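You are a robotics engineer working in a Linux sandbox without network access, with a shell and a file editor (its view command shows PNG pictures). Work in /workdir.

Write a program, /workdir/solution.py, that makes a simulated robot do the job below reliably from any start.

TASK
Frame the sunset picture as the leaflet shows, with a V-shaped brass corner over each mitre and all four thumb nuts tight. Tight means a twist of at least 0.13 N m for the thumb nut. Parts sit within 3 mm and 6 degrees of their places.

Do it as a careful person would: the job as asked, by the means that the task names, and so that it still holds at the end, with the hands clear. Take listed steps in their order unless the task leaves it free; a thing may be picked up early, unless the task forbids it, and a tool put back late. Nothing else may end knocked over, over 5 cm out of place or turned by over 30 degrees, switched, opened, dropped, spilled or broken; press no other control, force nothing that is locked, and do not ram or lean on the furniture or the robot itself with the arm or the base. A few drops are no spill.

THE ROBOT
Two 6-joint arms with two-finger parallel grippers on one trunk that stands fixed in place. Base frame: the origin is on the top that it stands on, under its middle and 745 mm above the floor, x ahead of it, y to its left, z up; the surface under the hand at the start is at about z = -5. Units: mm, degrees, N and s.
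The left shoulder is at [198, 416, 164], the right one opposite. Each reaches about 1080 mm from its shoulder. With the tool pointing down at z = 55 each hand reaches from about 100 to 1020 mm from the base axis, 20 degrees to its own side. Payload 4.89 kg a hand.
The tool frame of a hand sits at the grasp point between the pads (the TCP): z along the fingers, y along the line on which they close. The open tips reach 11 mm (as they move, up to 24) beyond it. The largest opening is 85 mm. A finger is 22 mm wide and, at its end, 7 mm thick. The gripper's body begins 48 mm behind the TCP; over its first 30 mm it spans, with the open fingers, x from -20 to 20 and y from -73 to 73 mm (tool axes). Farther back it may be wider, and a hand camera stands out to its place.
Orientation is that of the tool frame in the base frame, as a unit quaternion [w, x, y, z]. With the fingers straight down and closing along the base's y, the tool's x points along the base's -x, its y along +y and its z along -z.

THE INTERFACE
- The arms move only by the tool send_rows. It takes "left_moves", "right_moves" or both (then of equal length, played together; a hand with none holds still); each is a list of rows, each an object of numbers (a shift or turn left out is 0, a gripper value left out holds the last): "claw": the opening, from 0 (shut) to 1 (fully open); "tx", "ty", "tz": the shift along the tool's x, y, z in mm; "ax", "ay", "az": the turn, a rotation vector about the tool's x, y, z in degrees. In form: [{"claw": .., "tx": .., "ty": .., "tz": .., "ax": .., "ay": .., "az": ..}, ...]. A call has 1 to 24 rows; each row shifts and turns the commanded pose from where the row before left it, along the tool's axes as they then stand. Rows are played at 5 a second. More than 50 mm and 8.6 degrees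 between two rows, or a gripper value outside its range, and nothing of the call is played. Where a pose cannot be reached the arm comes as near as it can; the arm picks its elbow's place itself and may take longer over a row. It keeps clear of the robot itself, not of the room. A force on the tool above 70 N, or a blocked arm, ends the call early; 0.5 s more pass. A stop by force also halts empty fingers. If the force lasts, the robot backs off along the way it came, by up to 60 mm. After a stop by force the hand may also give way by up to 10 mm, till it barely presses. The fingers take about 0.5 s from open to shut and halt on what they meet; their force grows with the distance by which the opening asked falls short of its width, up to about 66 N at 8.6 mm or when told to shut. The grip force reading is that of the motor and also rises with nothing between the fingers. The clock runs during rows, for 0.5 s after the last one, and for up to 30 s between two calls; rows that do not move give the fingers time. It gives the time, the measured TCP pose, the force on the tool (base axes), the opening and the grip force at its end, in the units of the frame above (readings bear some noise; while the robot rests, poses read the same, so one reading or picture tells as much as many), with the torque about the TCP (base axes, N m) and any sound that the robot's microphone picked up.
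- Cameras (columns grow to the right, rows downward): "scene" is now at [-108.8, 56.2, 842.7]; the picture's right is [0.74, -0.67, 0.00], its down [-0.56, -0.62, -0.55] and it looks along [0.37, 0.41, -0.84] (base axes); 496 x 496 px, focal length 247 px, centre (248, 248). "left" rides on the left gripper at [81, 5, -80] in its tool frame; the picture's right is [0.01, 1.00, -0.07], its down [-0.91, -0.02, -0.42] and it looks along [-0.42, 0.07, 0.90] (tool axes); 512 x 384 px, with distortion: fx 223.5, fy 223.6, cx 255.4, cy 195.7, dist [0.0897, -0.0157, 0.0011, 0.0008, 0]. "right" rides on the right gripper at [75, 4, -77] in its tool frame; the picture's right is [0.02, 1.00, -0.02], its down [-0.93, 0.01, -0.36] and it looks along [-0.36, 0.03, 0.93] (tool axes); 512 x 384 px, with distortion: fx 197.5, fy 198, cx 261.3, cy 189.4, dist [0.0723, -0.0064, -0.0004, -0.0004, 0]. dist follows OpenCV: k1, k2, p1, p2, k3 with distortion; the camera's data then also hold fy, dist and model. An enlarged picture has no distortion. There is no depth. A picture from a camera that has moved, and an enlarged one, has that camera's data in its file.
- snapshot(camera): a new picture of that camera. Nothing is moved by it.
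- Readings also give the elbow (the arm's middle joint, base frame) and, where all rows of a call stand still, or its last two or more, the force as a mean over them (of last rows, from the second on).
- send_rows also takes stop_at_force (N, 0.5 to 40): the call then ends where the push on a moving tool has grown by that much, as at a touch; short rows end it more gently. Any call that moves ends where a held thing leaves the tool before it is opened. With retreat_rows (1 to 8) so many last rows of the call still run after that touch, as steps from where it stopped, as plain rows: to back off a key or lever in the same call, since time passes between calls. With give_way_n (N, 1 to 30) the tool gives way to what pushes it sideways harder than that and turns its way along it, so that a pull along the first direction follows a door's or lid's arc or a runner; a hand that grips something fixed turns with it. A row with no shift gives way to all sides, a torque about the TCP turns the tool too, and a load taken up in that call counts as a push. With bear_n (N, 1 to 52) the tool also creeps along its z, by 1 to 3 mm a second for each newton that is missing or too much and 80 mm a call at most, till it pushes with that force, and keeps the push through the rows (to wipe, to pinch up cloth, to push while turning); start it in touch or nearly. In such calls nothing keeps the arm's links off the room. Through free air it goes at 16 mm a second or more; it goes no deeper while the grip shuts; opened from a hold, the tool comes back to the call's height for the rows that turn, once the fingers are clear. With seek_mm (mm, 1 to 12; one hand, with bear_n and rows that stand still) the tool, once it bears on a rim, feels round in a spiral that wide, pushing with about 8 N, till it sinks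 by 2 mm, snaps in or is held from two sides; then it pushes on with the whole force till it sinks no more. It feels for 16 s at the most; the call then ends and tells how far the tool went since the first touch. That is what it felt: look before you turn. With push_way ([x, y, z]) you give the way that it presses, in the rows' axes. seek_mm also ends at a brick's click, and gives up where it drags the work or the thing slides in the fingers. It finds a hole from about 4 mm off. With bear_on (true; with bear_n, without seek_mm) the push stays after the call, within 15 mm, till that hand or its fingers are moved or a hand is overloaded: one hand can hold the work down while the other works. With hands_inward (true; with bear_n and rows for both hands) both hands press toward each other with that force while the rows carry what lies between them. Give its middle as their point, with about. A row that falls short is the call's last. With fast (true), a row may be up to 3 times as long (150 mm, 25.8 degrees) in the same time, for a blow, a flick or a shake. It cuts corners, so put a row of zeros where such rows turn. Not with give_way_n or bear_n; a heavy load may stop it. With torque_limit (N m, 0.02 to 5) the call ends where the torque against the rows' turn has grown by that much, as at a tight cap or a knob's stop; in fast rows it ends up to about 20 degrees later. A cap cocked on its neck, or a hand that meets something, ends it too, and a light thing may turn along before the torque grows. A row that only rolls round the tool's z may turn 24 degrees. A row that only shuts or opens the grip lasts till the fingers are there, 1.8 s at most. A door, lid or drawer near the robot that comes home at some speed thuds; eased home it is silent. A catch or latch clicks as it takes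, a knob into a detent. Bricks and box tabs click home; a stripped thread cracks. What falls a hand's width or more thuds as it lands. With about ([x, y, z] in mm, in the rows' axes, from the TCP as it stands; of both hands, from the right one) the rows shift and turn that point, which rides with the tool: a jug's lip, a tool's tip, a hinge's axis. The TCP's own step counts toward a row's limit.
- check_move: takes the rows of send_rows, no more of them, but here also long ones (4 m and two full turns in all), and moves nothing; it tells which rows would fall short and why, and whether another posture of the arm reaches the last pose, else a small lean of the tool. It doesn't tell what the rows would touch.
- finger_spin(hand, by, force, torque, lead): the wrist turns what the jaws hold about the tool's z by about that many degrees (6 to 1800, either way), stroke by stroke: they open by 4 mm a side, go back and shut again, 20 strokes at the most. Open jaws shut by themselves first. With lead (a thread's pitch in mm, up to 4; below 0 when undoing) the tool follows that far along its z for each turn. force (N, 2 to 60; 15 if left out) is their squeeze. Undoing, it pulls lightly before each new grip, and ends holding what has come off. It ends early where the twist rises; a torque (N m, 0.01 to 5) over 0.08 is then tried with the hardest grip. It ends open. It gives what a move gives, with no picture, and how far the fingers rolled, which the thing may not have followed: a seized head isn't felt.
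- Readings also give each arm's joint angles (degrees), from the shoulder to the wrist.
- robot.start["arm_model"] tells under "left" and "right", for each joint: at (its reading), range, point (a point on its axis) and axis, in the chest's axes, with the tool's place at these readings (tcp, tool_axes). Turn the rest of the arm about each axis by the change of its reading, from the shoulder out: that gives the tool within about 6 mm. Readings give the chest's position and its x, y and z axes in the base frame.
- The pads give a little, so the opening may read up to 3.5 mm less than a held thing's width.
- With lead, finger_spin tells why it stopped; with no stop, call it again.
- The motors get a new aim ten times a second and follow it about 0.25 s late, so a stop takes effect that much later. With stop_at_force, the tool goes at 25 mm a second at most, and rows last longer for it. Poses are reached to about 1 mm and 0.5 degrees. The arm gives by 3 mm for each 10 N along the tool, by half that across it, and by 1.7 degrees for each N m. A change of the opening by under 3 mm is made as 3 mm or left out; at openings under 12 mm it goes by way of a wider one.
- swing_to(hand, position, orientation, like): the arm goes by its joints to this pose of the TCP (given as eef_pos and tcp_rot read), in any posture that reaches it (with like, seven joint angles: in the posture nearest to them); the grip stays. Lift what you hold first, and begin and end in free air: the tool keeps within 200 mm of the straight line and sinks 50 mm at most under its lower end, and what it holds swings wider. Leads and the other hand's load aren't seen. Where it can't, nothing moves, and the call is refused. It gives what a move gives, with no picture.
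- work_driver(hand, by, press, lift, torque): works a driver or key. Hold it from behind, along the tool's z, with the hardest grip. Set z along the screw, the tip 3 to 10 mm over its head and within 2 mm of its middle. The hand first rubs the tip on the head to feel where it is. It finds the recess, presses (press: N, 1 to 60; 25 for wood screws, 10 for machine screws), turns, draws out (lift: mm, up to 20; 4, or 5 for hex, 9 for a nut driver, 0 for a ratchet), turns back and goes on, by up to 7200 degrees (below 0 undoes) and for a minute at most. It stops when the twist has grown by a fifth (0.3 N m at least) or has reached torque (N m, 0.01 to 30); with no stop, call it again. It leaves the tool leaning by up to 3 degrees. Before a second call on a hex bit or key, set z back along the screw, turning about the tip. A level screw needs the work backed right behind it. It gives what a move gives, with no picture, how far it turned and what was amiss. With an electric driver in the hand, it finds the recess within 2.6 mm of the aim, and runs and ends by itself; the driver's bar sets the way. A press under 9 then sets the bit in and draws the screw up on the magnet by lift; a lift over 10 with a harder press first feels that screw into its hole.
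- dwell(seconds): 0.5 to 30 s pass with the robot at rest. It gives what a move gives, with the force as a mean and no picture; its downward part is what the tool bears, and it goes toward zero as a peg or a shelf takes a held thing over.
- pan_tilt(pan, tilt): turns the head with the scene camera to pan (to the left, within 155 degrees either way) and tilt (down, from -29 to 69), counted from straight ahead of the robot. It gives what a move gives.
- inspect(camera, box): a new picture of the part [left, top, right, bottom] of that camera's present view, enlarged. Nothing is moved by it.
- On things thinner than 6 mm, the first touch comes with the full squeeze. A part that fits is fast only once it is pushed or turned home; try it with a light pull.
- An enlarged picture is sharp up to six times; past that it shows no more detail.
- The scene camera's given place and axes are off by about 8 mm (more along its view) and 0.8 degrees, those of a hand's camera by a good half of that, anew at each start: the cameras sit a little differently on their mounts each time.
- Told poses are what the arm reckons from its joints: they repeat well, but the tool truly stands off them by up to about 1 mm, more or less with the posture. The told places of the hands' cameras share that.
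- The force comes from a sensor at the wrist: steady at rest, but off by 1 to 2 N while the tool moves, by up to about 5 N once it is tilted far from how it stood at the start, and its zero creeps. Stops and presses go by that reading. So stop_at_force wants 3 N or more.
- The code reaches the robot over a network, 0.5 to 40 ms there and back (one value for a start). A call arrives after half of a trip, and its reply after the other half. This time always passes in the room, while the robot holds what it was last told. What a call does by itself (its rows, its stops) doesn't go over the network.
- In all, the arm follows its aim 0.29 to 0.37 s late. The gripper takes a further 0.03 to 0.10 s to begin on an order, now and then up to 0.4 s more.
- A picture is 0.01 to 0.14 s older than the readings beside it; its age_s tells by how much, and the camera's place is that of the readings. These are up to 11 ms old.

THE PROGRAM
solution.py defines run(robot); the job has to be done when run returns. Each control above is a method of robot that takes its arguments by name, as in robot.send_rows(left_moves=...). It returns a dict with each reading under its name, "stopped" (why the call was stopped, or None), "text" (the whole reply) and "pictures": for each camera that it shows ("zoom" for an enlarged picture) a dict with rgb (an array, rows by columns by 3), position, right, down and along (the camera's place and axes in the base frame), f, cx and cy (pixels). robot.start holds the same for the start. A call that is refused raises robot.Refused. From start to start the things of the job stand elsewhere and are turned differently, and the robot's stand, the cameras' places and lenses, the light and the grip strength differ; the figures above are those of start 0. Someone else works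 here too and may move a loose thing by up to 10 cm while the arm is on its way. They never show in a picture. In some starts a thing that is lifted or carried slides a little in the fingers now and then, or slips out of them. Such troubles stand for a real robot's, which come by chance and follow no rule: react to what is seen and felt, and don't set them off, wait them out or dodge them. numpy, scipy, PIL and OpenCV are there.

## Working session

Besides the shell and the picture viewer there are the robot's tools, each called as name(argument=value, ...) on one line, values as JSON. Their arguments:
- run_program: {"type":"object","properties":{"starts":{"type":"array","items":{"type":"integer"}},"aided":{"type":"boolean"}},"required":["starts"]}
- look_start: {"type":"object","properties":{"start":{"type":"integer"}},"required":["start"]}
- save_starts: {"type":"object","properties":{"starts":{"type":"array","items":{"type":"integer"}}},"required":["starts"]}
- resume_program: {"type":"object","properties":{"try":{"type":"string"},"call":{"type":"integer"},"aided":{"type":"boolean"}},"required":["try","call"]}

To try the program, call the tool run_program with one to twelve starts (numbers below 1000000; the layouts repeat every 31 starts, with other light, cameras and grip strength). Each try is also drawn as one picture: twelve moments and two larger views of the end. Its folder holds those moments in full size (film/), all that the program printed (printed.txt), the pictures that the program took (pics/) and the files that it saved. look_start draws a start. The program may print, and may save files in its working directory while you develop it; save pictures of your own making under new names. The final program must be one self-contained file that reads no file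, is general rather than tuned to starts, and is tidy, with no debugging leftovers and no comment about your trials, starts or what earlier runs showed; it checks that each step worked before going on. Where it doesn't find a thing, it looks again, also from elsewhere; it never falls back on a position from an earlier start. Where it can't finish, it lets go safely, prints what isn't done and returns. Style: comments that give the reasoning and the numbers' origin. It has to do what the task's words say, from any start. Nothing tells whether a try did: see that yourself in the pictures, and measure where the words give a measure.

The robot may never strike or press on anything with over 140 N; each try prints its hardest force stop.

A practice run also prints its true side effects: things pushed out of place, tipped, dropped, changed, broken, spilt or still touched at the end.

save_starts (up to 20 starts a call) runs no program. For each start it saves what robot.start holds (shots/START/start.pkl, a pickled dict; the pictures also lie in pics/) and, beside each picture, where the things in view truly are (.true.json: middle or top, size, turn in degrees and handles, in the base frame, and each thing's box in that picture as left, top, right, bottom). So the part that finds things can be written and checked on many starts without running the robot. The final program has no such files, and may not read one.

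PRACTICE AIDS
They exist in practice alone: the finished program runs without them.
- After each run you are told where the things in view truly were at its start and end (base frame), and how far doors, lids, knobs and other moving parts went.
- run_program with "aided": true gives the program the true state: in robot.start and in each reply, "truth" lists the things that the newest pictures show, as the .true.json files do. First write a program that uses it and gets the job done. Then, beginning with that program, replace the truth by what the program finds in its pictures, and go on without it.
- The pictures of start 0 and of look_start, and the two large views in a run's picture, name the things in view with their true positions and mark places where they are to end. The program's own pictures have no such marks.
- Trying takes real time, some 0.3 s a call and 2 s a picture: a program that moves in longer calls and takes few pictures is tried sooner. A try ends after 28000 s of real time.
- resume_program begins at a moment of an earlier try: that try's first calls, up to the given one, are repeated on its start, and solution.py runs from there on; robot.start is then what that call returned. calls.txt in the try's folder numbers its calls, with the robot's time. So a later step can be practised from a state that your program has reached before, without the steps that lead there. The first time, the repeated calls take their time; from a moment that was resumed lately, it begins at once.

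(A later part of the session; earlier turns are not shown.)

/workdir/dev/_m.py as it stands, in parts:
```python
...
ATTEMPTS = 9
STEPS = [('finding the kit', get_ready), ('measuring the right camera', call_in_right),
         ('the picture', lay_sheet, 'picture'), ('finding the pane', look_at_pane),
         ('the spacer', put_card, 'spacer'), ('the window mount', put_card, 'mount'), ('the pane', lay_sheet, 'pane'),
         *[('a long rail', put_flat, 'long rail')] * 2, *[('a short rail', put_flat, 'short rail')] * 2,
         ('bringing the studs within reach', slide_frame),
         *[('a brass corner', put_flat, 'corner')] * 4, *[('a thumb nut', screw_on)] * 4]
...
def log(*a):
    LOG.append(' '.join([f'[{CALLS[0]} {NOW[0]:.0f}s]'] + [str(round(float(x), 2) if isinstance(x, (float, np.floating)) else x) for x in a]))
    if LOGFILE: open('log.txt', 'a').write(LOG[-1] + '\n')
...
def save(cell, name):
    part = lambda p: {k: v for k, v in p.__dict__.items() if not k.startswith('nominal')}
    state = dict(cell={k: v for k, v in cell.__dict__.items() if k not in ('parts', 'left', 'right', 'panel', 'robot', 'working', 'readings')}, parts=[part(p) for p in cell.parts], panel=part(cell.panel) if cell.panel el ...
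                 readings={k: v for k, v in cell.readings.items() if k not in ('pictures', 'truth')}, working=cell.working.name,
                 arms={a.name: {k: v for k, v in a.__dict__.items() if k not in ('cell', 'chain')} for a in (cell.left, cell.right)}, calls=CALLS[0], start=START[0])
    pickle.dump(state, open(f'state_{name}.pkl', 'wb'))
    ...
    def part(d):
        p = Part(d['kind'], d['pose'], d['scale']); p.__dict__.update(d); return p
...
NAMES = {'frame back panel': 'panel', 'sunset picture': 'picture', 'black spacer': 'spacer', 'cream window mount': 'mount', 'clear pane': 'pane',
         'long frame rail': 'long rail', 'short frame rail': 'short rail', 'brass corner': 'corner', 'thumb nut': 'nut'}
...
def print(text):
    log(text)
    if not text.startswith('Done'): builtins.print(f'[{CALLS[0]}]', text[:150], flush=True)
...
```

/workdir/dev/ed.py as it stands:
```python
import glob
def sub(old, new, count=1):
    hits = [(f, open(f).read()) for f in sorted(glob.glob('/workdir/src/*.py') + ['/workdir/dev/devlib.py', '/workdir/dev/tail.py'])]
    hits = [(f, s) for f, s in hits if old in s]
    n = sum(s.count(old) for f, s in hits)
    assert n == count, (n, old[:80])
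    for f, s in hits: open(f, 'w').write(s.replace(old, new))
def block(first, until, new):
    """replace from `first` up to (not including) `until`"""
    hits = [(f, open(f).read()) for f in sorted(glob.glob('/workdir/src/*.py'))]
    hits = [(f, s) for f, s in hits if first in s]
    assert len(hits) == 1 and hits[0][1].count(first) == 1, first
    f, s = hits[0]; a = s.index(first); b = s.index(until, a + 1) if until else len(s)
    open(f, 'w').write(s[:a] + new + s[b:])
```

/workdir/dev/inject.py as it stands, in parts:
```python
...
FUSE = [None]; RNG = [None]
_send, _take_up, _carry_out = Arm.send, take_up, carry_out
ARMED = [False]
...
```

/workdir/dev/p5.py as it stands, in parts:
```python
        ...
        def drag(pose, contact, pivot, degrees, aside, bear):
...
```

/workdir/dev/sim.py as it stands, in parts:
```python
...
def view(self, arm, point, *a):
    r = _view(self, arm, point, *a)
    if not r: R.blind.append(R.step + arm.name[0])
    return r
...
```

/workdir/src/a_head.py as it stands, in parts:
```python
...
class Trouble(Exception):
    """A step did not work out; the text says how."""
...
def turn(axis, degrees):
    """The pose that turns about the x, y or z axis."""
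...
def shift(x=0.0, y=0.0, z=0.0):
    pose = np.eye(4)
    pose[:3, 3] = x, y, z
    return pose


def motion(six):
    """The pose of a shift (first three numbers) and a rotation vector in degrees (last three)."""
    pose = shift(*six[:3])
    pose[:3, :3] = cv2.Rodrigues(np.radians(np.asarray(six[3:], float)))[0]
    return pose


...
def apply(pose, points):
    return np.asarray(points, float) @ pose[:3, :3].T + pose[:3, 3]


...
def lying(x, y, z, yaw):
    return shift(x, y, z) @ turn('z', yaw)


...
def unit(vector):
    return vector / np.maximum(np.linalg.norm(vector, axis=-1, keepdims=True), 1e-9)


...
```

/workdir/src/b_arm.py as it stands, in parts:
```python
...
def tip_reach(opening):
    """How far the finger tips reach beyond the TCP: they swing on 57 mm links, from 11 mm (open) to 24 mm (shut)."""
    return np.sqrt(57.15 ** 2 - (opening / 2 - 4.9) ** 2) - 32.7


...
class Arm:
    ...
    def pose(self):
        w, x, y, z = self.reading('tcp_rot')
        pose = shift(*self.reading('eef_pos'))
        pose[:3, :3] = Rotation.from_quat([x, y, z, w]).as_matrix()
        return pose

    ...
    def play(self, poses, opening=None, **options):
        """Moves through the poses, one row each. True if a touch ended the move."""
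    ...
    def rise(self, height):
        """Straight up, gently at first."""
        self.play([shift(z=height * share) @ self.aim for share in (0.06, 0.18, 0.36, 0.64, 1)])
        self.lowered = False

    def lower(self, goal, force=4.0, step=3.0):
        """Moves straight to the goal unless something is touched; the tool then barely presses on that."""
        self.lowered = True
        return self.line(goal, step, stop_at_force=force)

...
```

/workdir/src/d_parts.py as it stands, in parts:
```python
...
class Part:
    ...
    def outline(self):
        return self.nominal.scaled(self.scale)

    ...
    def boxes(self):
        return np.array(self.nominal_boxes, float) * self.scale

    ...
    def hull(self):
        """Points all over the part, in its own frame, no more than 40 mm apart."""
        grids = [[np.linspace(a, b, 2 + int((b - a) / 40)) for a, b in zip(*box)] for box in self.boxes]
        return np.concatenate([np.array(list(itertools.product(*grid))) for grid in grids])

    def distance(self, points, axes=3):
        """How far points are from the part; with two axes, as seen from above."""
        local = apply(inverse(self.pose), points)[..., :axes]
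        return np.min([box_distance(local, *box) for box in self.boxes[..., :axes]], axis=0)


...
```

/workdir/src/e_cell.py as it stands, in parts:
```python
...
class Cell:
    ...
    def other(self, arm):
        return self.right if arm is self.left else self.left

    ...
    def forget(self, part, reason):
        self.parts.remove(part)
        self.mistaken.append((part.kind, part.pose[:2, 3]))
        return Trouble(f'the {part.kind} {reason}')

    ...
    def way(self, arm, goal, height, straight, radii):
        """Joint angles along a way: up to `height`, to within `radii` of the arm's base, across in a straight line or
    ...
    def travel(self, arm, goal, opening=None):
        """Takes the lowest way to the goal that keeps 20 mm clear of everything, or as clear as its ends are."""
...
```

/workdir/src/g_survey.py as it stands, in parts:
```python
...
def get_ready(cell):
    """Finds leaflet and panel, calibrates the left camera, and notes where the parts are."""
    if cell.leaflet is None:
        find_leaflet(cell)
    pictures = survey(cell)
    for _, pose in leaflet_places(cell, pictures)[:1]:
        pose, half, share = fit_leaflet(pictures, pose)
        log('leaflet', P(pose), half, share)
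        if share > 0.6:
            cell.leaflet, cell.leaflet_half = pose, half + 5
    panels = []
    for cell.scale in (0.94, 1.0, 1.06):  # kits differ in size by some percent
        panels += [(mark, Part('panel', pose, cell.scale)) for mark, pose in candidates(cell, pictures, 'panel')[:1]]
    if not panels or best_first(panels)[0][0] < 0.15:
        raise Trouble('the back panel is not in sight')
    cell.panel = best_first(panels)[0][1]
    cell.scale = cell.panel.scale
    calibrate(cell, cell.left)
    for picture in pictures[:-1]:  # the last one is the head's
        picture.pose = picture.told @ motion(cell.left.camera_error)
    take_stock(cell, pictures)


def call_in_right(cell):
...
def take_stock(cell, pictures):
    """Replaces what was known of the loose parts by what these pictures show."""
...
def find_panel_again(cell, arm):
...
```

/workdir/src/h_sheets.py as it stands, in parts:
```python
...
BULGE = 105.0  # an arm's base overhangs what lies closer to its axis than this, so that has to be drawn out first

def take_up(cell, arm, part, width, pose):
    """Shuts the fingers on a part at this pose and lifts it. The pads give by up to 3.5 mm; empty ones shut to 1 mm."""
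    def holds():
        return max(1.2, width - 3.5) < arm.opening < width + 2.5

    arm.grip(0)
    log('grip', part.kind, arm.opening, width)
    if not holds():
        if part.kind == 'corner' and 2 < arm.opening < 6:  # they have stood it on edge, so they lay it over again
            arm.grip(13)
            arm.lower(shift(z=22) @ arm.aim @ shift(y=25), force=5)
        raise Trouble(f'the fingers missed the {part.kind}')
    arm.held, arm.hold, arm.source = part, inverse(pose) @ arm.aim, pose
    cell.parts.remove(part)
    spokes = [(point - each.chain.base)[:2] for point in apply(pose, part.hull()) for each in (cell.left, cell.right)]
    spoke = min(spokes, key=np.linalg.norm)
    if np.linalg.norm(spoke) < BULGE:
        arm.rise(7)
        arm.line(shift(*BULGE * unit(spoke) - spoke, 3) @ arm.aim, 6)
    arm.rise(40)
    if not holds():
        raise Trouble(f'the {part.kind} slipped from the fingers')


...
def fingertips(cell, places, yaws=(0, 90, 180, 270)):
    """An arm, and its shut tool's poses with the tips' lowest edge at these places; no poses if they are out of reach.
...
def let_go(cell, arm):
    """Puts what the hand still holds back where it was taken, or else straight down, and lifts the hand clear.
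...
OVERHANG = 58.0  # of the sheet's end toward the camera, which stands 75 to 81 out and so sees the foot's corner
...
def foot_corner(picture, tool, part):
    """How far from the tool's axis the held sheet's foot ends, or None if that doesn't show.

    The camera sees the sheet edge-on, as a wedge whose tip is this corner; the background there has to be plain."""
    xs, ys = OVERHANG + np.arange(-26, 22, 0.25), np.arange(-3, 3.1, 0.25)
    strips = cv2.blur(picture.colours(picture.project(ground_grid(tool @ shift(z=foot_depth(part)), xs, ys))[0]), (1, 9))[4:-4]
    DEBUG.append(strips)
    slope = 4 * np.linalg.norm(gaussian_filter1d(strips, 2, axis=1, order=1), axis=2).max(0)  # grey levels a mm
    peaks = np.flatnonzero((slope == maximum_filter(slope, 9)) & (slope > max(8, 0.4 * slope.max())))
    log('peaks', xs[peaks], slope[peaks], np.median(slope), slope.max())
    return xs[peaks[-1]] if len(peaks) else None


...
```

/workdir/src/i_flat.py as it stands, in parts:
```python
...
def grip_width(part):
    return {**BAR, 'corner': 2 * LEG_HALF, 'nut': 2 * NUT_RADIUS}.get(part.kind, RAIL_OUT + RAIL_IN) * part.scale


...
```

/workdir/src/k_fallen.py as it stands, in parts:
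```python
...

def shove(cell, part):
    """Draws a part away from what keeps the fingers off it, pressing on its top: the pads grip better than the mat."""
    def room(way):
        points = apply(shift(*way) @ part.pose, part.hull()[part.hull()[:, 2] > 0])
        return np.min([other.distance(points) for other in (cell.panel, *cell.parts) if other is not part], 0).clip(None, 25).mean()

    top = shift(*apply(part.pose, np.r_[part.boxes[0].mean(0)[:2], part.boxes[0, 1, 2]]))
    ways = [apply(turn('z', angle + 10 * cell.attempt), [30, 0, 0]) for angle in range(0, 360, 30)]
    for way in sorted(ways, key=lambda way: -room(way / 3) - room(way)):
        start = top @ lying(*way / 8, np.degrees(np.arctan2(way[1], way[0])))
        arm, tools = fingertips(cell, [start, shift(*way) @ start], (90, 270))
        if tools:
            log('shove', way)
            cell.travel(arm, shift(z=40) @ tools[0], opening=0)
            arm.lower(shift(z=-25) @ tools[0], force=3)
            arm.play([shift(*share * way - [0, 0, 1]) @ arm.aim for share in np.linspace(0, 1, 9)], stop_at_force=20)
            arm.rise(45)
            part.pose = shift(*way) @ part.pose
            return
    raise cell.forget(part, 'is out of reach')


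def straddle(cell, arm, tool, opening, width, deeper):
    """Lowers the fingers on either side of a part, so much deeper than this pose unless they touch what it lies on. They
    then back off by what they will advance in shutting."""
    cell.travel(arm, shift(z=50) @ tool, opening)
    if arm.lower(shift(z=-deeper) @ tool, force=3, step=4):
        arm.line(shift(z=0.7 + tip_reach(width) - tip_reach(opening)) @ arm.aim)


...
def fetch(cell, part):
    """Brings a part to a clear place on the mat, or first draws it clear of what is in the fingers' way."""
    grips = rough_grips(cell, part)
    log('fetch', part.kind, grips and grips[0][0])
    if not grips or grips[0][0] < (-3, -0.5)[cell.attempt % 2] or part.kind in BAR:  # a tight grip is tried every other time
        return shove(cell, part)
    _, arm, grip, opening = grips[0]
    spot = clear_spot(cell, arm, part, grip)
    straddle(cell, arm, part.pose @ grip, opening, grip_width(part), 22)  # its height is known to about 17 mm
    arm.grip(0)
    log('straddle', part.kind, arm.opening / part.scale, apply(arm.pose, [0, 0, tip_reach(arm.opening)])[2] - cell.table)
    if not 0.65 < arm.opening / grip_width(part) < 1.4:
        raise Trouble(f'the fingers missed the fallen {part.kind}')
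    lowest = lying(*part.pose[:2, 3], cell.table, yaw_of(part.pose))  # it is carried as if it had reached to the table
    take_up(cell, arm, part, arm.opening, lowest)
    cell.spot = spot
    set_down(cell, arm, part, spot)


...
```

```bash
cd /workdir && cat > /tmp/e6.py <<'EOF'
exec(open('/workdir/dev/ed.py').read())
sub("""    peaks = np.flatnonzero((slope == maximum_filter(slope, 9)) & (slope > max(8, 0.4 * slope.max())))
""", """    least = max(12, 0.42 * slope[xs > OVERHANG - 6].max())  # nearer the hand, its shadow may cross the wedge
    peaks = np.flatnonzero((slope == maximum_filter(slope, 9)) & (slope > least))
""")
block("def shove(cell, part):", "def straddle", '''def drag(cell, part, way):
    """Draws a part along, pressing on its top: the pads grip better than the mat does. False if it is out of reach."""
    top = apply(part.pose, np.r_[part.boxes[0].mean(0)[:2], part.boxes[0, 1, 2]])
    start = lying(*top + way / 8, np.degrees(np.arctan2(way[1], way[0])))
    arm, tools = fingertips(cell, [start, shift(*way) @ start], (90, 270))
    if tools:
        log('shove', way)
        cell.travel(arm, shift(z=40) @ tools[0], opening=0)
        arm.lower(shift(z=-25) @ tools[0], force=3)
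        arm.play([shift(*share * way - [0, 0, 1]) @ arm.aim for share in np.linspace(0, 1, 9)], stop_at_force=20)
        arm.rise(45)
        part.pose = shift(*way) @ part.pose
    return bool(tools)


def clear_of_base(cell):
    """Draws the panel away from a base that overhangs its edge, since a rail could not be lowered there."""
    spoke = nearest_spoke(cell, apply(cell.panel.pose, cell.panel.outline.points))
    if np.linalg.norm(spoke) < BULGE + 15 and cell.attempt < 3:
        drag(cell, cell.panel, np.r_[30 * unit(spoke), 0])
        find_panel_again(cell, cell.working)


def shove(cell, part):
    """Draws a part away from what keeps the fingers off it."""
    def room(way):
        points = apply(shift(*way) @ part.pose, part.hull()[part.hull()[:, 2] > 0])
        return np.min([other.distance(points) for other in (cell.panel, *cell.parts) if other is not part], 0).clip(None, 25).mean()

    ways = [apply(turn('z', angle + 10 * cell.attempt), [30, 0, 0]) for angle in range(0, 360, 30)]
    if not any(drag(cell, part, way) for way in sorted(ways, key=lambda way: -room(way / 3) - room(way))):
        raise cell.forget(part, 'is out of reach')


''')
sub("""    spokes = [(point - each.chain.base)[:2] for point in apply(pose, part.hull()) for each in (cell.left, cell.right)]
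    spoke = min(spokes, key=np.linalg.norm)
""", """    spoke = nearest_spoke(cell, apply(pose, part.hull()))
""")
sub("""def take_up(cell, arm, part, width, pose):
""", '''def nearest_spoke(cell, points):
    """The shortest of the level ways from a base's axis to one of these points."""
    return min(((point - arm.chain.base)[:2] for point in points for arm in (cell.left, cell.right)), key=np.linalg.norm)


def take_up(cell, arm, part, width, pose):
''')
sub("""('measuring the right camera', call_in_right),
""", """('measuring the right camera', call_in_right),
""")
sub("""    if not 0.65 < arm.opening / grip_width(part) < 1.4:
        raise Trouble(f'the fingers missed the fallen {part.kind}')
""", """    if not 11.5 * part.scale < arm.opening < 1.4 * grip_width(part):  # a rail's foot will do, but not a bar of a rest
        if apply(arm.pose, [0, 0, tip_reach(arm.opening)])[2] < cell.table + 10:
            raise cell.forget(part, 'was not between the fingers')
        let_go(cell, arm)  # they have landed on something beside it
        return shove(cell, part)
""")
EOF
python3 /tmp/e6.py; cat src/a_head.py | sed -n 1,102p; sed -n '1,/^class Arm/p' src/b_arm.py
```

```text
"""Frames the sunset picture as the leaflet shows it.

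The leaflet's order: picture (face up), spacer, window mount and pane between the back panel's pins, the four rails
onto the pins, a brass corner over each mitre, a thumb nut on each stud.

Units are mm, degrees, N and N m. A pose is a 4 x 4 matrix in the base frame.
"""
import copy
import functools
import itertools

import cv2
import numpy as np
from scipy.ndimage import gaussian_filter1d, maximum_filter
from scipy.optimize import least_squares
from scipy.spatial.transform import Rotation


class Trouble(Exception):
    """A step did not work out; the text says how."""


class Blocked(Trouble):
    """An arm has stopped short."""


class NoWay(Trouble):
    """An arm cannot get to a pose; it has not moved."""


# ---------------------------------------------------------------------------------------------------------------------
# Poses

def turn(axis, degrees):
    """The pose that turns about the x, y or z axis."""
    pose = np.eye(4)
    i, j = {'x': (1, 2), 'y': (2, 0), 'z': (0, 1)}[axis]
    c, s = np.cos(np.radians(degrees)), np.sin(np.radians(degrees))
    pose[i, i], pose[i, j], pose[j, i], pose[j, j] = c, -s, s, c
    return pose


def shift(x=0.0, y=0.0, z=0.0):
    pose = np.eye(4)
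    pose[:3, 3] = x, y, z
    return pose


def motion(six):
    """The pose of a shift (first three numbers) and a rotation vector in degrees (last three)."""
    pose = shift(*six[:3])
    pose[:3, :3] = cv2.Rodrigues(np.radians(np.asarray(six[3:], float)))[0]
    return pose


def six_of(pose):
    return np.r_[pose[:3, 3], np.degrees(Rotation.from_matrix(pose[:3, :3]).as_rotvec())]


def inverse(pose):
    back = np.eye(4)
    back[:3, :3] = pose[:3, :3].T
    back[:3, 3] = -back[:3, :3] @ pose[:3, 3]
    return back


def apply(pose, points):
    return np.asarray(points, float) @ pose[:3, :3].T + pose[:3, 3]


def yaw_of(pose):
    return np.degrees(np.arctan2(pose[1, 0], pose[0, 0]))


def tilt_of(pose):
    return np.degrees(np.arccos(min(1.0, abs(pose[2, 2]))))


def lying(x, y, z, yaw):
    return shift(x, y, z) @ turn('z', yaw)


def apart(a, b):
    """Distance and angle between two poses."""
    six = six_of(inverse(a) @ b)
    return np.linalg.norm(six[:3]), np.linalg.norm(six[3:])


def between(a, b, share):
    return a @ motion(share * six_of(inverse(a) @ b))


def unit(vector):
    return vector / np.maximum(np.linalg.norm(vector, axis=-1, keepdims=True), 1e-9)


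def box_corners(low, high):
    return np.array(list(itertools.product(*zip(low, high))), float)


DOWN = turn('y', 180)  # the tool pointing down, its camera on the -x side


# ---------------------------------------------------------------------------------------------------------------------
# The arms

LANDING = np.array([0.3, 0.3, 0.3, 0.1, 0.1, 0.1])  # the scatter of the pose read about the pose commanded
NOTHING = np.zeros((0, 3))
TIPS = (11.0, 7.0)  # half the size of the shut finger tips, along the tool's x and y


def tip_reach(opening):
    """How far the finger tips reach beyond the TCP: they swing on 57 mm links, from 11 mm (open) to 24 mm (shut)."""
    return np.sqrt(57.15 ** 2 - (opening / 2 - 4.9) ** 2) - 32.7


class Chain:
    """An arm's kinematics from robot.start['arm_model'], and its links as rows of spheres."""

    def __init__(self, model, chest):
        used = [i for i, axis in enumerate(model['axis']) if np.any(axis)]
        self.used = used
        self.at = np.array(model['at'])[used]
        self.range = np.array(model['range'])[used]
        self.points = apply(chest, model['point'])[used]
        self.axes = unit(np.array(model['axis'])[used] @ chest[:3, :3].T)
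        u, _, vt = np.linalg.svd(np.array(model['tool_axes']).T)
        self.tool = shift(*model['tcp'])
        self.tool[:3, :3] = u @ vt
        self.tool = chest @ self.tool
        self.base = self.points[0]
        self.roll_sign = np.sign(self.axes[5] @ self.tool[:3, 2])
        # The joint housings and tubes, with radii as the scene camera shows them.
        base, shoulder, elbow, wrist1, wrist2, flange = self.points
        side = unit(shoulder - base)
        wrist3 = flange - 100 * self.tool[:3, 2]
        tubes = [(0, base - [0, 0, 100], base + [0, 0, 20], 66), (0, base, shoulder + 20 * side, 62),
                 (1, shoulder, elbow + 131 * side, 52), (2, elbow + 150 * side, elbow, 58), (2, elbow, wrist1, 42),
                 (3, wrist1 - 20 * side, wrist2, 42), (4, wrist2, wrist3, 42),
                 (5, wrist3 - 20 * self.tool[:3, 2], flange + 35 * self.tool[:3, 2], 42)]
        balls = [(link, a + share * (b - a), radius) for link, a, b, radius in tubes
                 for share in np.linspace(0, 1, 2 + int(np.linalg.norm(b - a) / radius))]
        # The knuckles (73 mm to either side) and the hand camera on its bracket.
        hand = [((0, y, z), 22) for y in (-50, -25, 0, 25, 50) for z in (-75, -50)]
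        hand += [((x, y, z), 24) for x, z in ((55, -115), (84, -100)) for y in (-10, 15)]
        balls += [(5, apply(self.tool, point), radius) for point, radius in hand]
        self.link, self.centres, self.radii = (np.array(column) for column in zip(*balls))
        self.swings = np.linalg.norm((self.centres - base)[:, :2], axis=1) > 1

    def links(self, joints):
        poses, pose = [], np.eye(4)
        for point, axis, angle in zip(self.points, self.axes, np.radians(joints - self.at)):
            step = np.eye(4)
            step[:3, :3] = cv2.Rodrigues(axis * angle)[0]
            step[:3, 3] = point - step[:3, :3] @ point
            pose = pose @ step
            poses.append(pose)
        return np.array(poses)

    def forward(self, joints):
        return self.links(joints)[-1] @ self.tool

    def spheres(self, joints):
        poses = self.links(joints)[self.link]
        return np.einsum('nij,nj->ni', poses[:, :3, :3], self.centres) + poses[:, :3, 3]

    def follow(self, pose, joints):
        """The joint angles for a pose, by damped Newton steps from nearby ones; None where it is out of reach."""
        joints = np.array(joints, float)
        for _ in range(30):
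            links = self.links(joints)
            tool = links[-1] @ self.tool
            error = np.r_[pose[:3, 3] - tool[:3, 3], 200 * cv2.Rodrigues(pose[:3, :3] @ tool[:3, :3].T)[0].ravel()]
            if np.linalg.norm(error) < 0.02:
                return joints
            axes = np.einsum('nij,nj->ni', links[:, :3, :3], self.axes)
            points = np.einsum('nij,nj->ni', links[:, :3, :3], self.points) + links[:, :3, 3]
            jacobian = np.c_[np.cross(axes, tool[:3, 3] - points), 200 * axes].T
            step = np.degrees(np.linalg.solve(jacobian.T @ jacobian + 10 * np.eye(6), jacobian.T @ error))
            joints += step * min(1, 25 / np.abs(step).max())
        return None

    def solve(self, pose):
        """The joint angles for a pose with the elbow up and the wrist over the tool, or None."""
        joints = np.array([0, 0, 100, 100, 90, 0.0])
        wrist = pose[:3, 3] - 242 * pose[:3, 2] - self.base
        here = self.forward(joints)[:3, 3] - self.base
        swing = np.degrees(np.arctan2(wrist[1], wrist[0]) - np.arctan2(here[1], here[0]))
        joints[0] = (swing * self.axes[0, 2] + 180) % 360 - 180
        joints[5] = self.roll_sign * yaw_of(inverse(self.forward(joints)) @ pose)
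        joints = self.follow(pose, joints)
        if joints is None:
            return None
        joints[5] = (joints[5] + 180) % 360 - 180
        return joints if self.slack(joints) > 0 else None

    def slack(self, joints):
        """Degrees to the nearest joint limit, less a margin. A stretched elbow and a flat wrist count as limits, and
        so do the angles at which check_move has the arm meet itself: 159 at the elbow, -58 at the shoulder."""
        limits = np.minimum(joints - self.range[:, 0], self.range[:, 1] - joints).min() - 4
        return min(limits, joints[2] - 25, 70 - abs(joints[4] - 90), 2 * (158 - joints[2]), joints[1] + 55)


class Arm:
```

```bash
cd /workdir && cat > /tmp/e7.py <<'EOF'
exec(open('/workdir/dev/ed.py').read())
sub("""        picture.pose = picture.told @ motion(cell.left.camera_error)
    take_stock(cell, pictures)
""", """        picture.pose = picture.told @ motion(cell.left.camera_error)
    take_stock(cell, pictures)
    clear_of_base(cell)
""")
EOF
python3 /tmp/e7.py; cat dev/slips.py | head -30; python3 dev/slips.py 031 034 035 036 037 040 041 2>&1 | cut -c1-150 | tail -50
```

```text
import pickle, glob, sys, numpy as np
for run in sorted(glob.glob(f'/workdir/runs/{sys.argv[1]}*')):
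    try: T = pickle.load(open(run + '/trace.pkl', 'rb'))
    except Exception: continue
    L = open(run + '/log.txt').read().split('\n'); g = None
    for l in L:
        if not l.startswith('['): continue
        c = int(l[1:].split()[0]); w = l.split('] ', 1)[1]
        if w.startswith('grip '): g = (c, w)
        if g and ('Trouble' in w) and any(k in w for k in ('left the tool', 'slipped', 'shifted', 'foot of')):
            rows = [t for t in T if g[0] <= t['call'] <= c and t['name'] == 'send_rows']; h = 'left' if 'left_moves' in rows[0]['args'] else 'right'
            print(run.split('/')[-1], g, w[-60:]); print('    ', [(t['call'], round(t['time'] - rows[0]['time'], 1), int(np.linalg.norm(np.subtract(t[h + '_eef_pos'], rows[0][h + '_eef_pos'])[:2])), int(t[h + '_eef_pos'][2] - rows[0][h + '_eef_pos'][2]), t[h + '_opening'], int(t[h + '_grip_force'])) for t in rows[1:5]])
031_start102 (61, 'grip picture 2.9 2.86') ble with the picture: the foot of the picture met something.
     [(62, 1.7, 0, 40, 2.9, 82), (63, 8.0, 172, 195, 2.9, 81), (64, 13.4, 389, 193, 2.9, 82), (65, 15.7, 415, 50, 2.9, 82)]
031_start102 (215, 'grip long rail 24.8 24.81') g left the tool; the commanded pose is now the measured one.
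     [(216, 1.7, 0, 39, 24.8, 87), (217, 3.0, 65, 68, 0.0, 63)]
031_start102 (229, 'grip long rail 24.8 24.81') g left the tool; the commanded pose is now the measured one.
     [(230, 1.7, 0, 40, 24.8, 87), (231, 3.1, 19, 68, 0.0, 65)]
031_start109 (401, 'grip corner 16.7 16.36') g left the tool; the commanded pose is now the measured one.
     [(402, 1.7, 0, 39, 16.7, 0), (403, 2.2, 0, 40, 0.0, 76)]
031_start96 (322, 'grip corner 17.6 16.93') g left the tool; the commanded pose is now the measured one.
     [(323, 1.7, 0, 39, 17.6, 74), (324, 5.2, 159, 75, 0.0, 59)]
```

```bash
cd /workdir && for r in 034 035 036 037 040 041; do python3 dev/slips.py $r; done 2>&1 | paste - - | grep "left the tool\|slipped" | python3 -c "
import sys,re
for l in sys.stdin:
    rows=eval(l[l.index('[('):]); z=[r for r in rows if r[4]<1.3][:1]
    print(l[:12], re.search(r'grip ([a-z ]+)',l)[1], z and z[0][1:3], end=' | ')
"; cat > dev/p7.py <<'EOF'
_lay = lay_sheet
def lay_sheet2(cell, kind):
    if not cell.attempt: return _lay(cell, kind)
    save(cell, 'drop'); log('STEP drop')
    arm = cell.left; point = np.r_[arm.pose[:2, 3], cell.table + 15]
    cell.view(arm, point, 400)
    t = [t for t in TRUTH['now'] if NAMES.get(t['name']) == kind]
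    if t:
        log('lies', t[0]['centre'], t[0]['yaw'], t[0]['tilt']); point = np.array(t[0]['centre'])
    for aside in (-45, 45): cell.view(arm, point + [aside, 0, 0], 260)
    raise Trouble('probe')
STEPS[:] = [(s[0], lay_sheet2, *s[2:]) if s[1] is _lay else s for s in STEPS]
def take_up(cell, arm, part, width, pose):
    if ARMED[0]: FUSE[0] = RNG[0].uniform(2.0, 7.5); ARMED[0] = False
    _take_up(cell, arm, part, width, pose)
EOF
{ cat src/z_main.py dev/devlib.py dev/tail.py dev/inject.py dev/p7.py; echo "CHANCE = dict(picture=.5, pane=1); LAST = 7; SEED = 0; GO_ON = (); ATTEMPTS = 2; RESUME = None"; } > dev/_m.py; ./build.sh dev/_m.py
```

```text
034_start148 picture  (8.5, 471) | 034_start154 picture  (1.6, 0) | 035_start124 long rail  (1.8, 0) | 035_start134 long rail  [] | 035_start177 mount  [] | 035_start177 mount  [] | 036_start124 spacer  (8.4, 299) | 036_start124 short rail  (1.8, 0) | 036_start124 corner  (7.5, 374) | 036_start124 corner  (4.0, 168) | 036_start173 corner  (2.6, 0) | 036_start177 pane  [] | 037_start187 long rail  (1.0, 0) | 037_start187 long rail  (1.0, 0) | 037_start188 picture  (9.6, 493) | 037_start193 long rail  (3.5, 95) | 037_start195 long rail  (1.7, 0) | 037_start195 long rail  [] | 040_start130 long rail  (6.2, 95) | 040_start134 long rail  (5.1, 60) | 040_start134 long rail  [] | 040_start134 long rail  (2.0, 0) | 040_start134 nut  (4.0, 1) | 040_start137 corner  (6.2, 221) | 040_start137 corner  (1.6, 0) | 040_start148 short rail  (1.8, 0) | 040_start182 nut  (4.2, 70) | 041_start310 long rail  (3.8, 190) | 041_start310 corner  (3.7, 178) | 041_start311 mount  (9.9, 277) | 041_start311 long rail  (3.8, 203) | 041_start311 long rail  (1.5, 0) | 041_start311 corner  (4.0, 227) | 041_start314 corner  (7.2, 140) | 041_start315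 mount  (4.4, 180) | 041_start315 nut  (3.2, 98) | 041_start317 mount  (1.8, 0) | 041_start317 short rail  [] | 2702 solution.py
```

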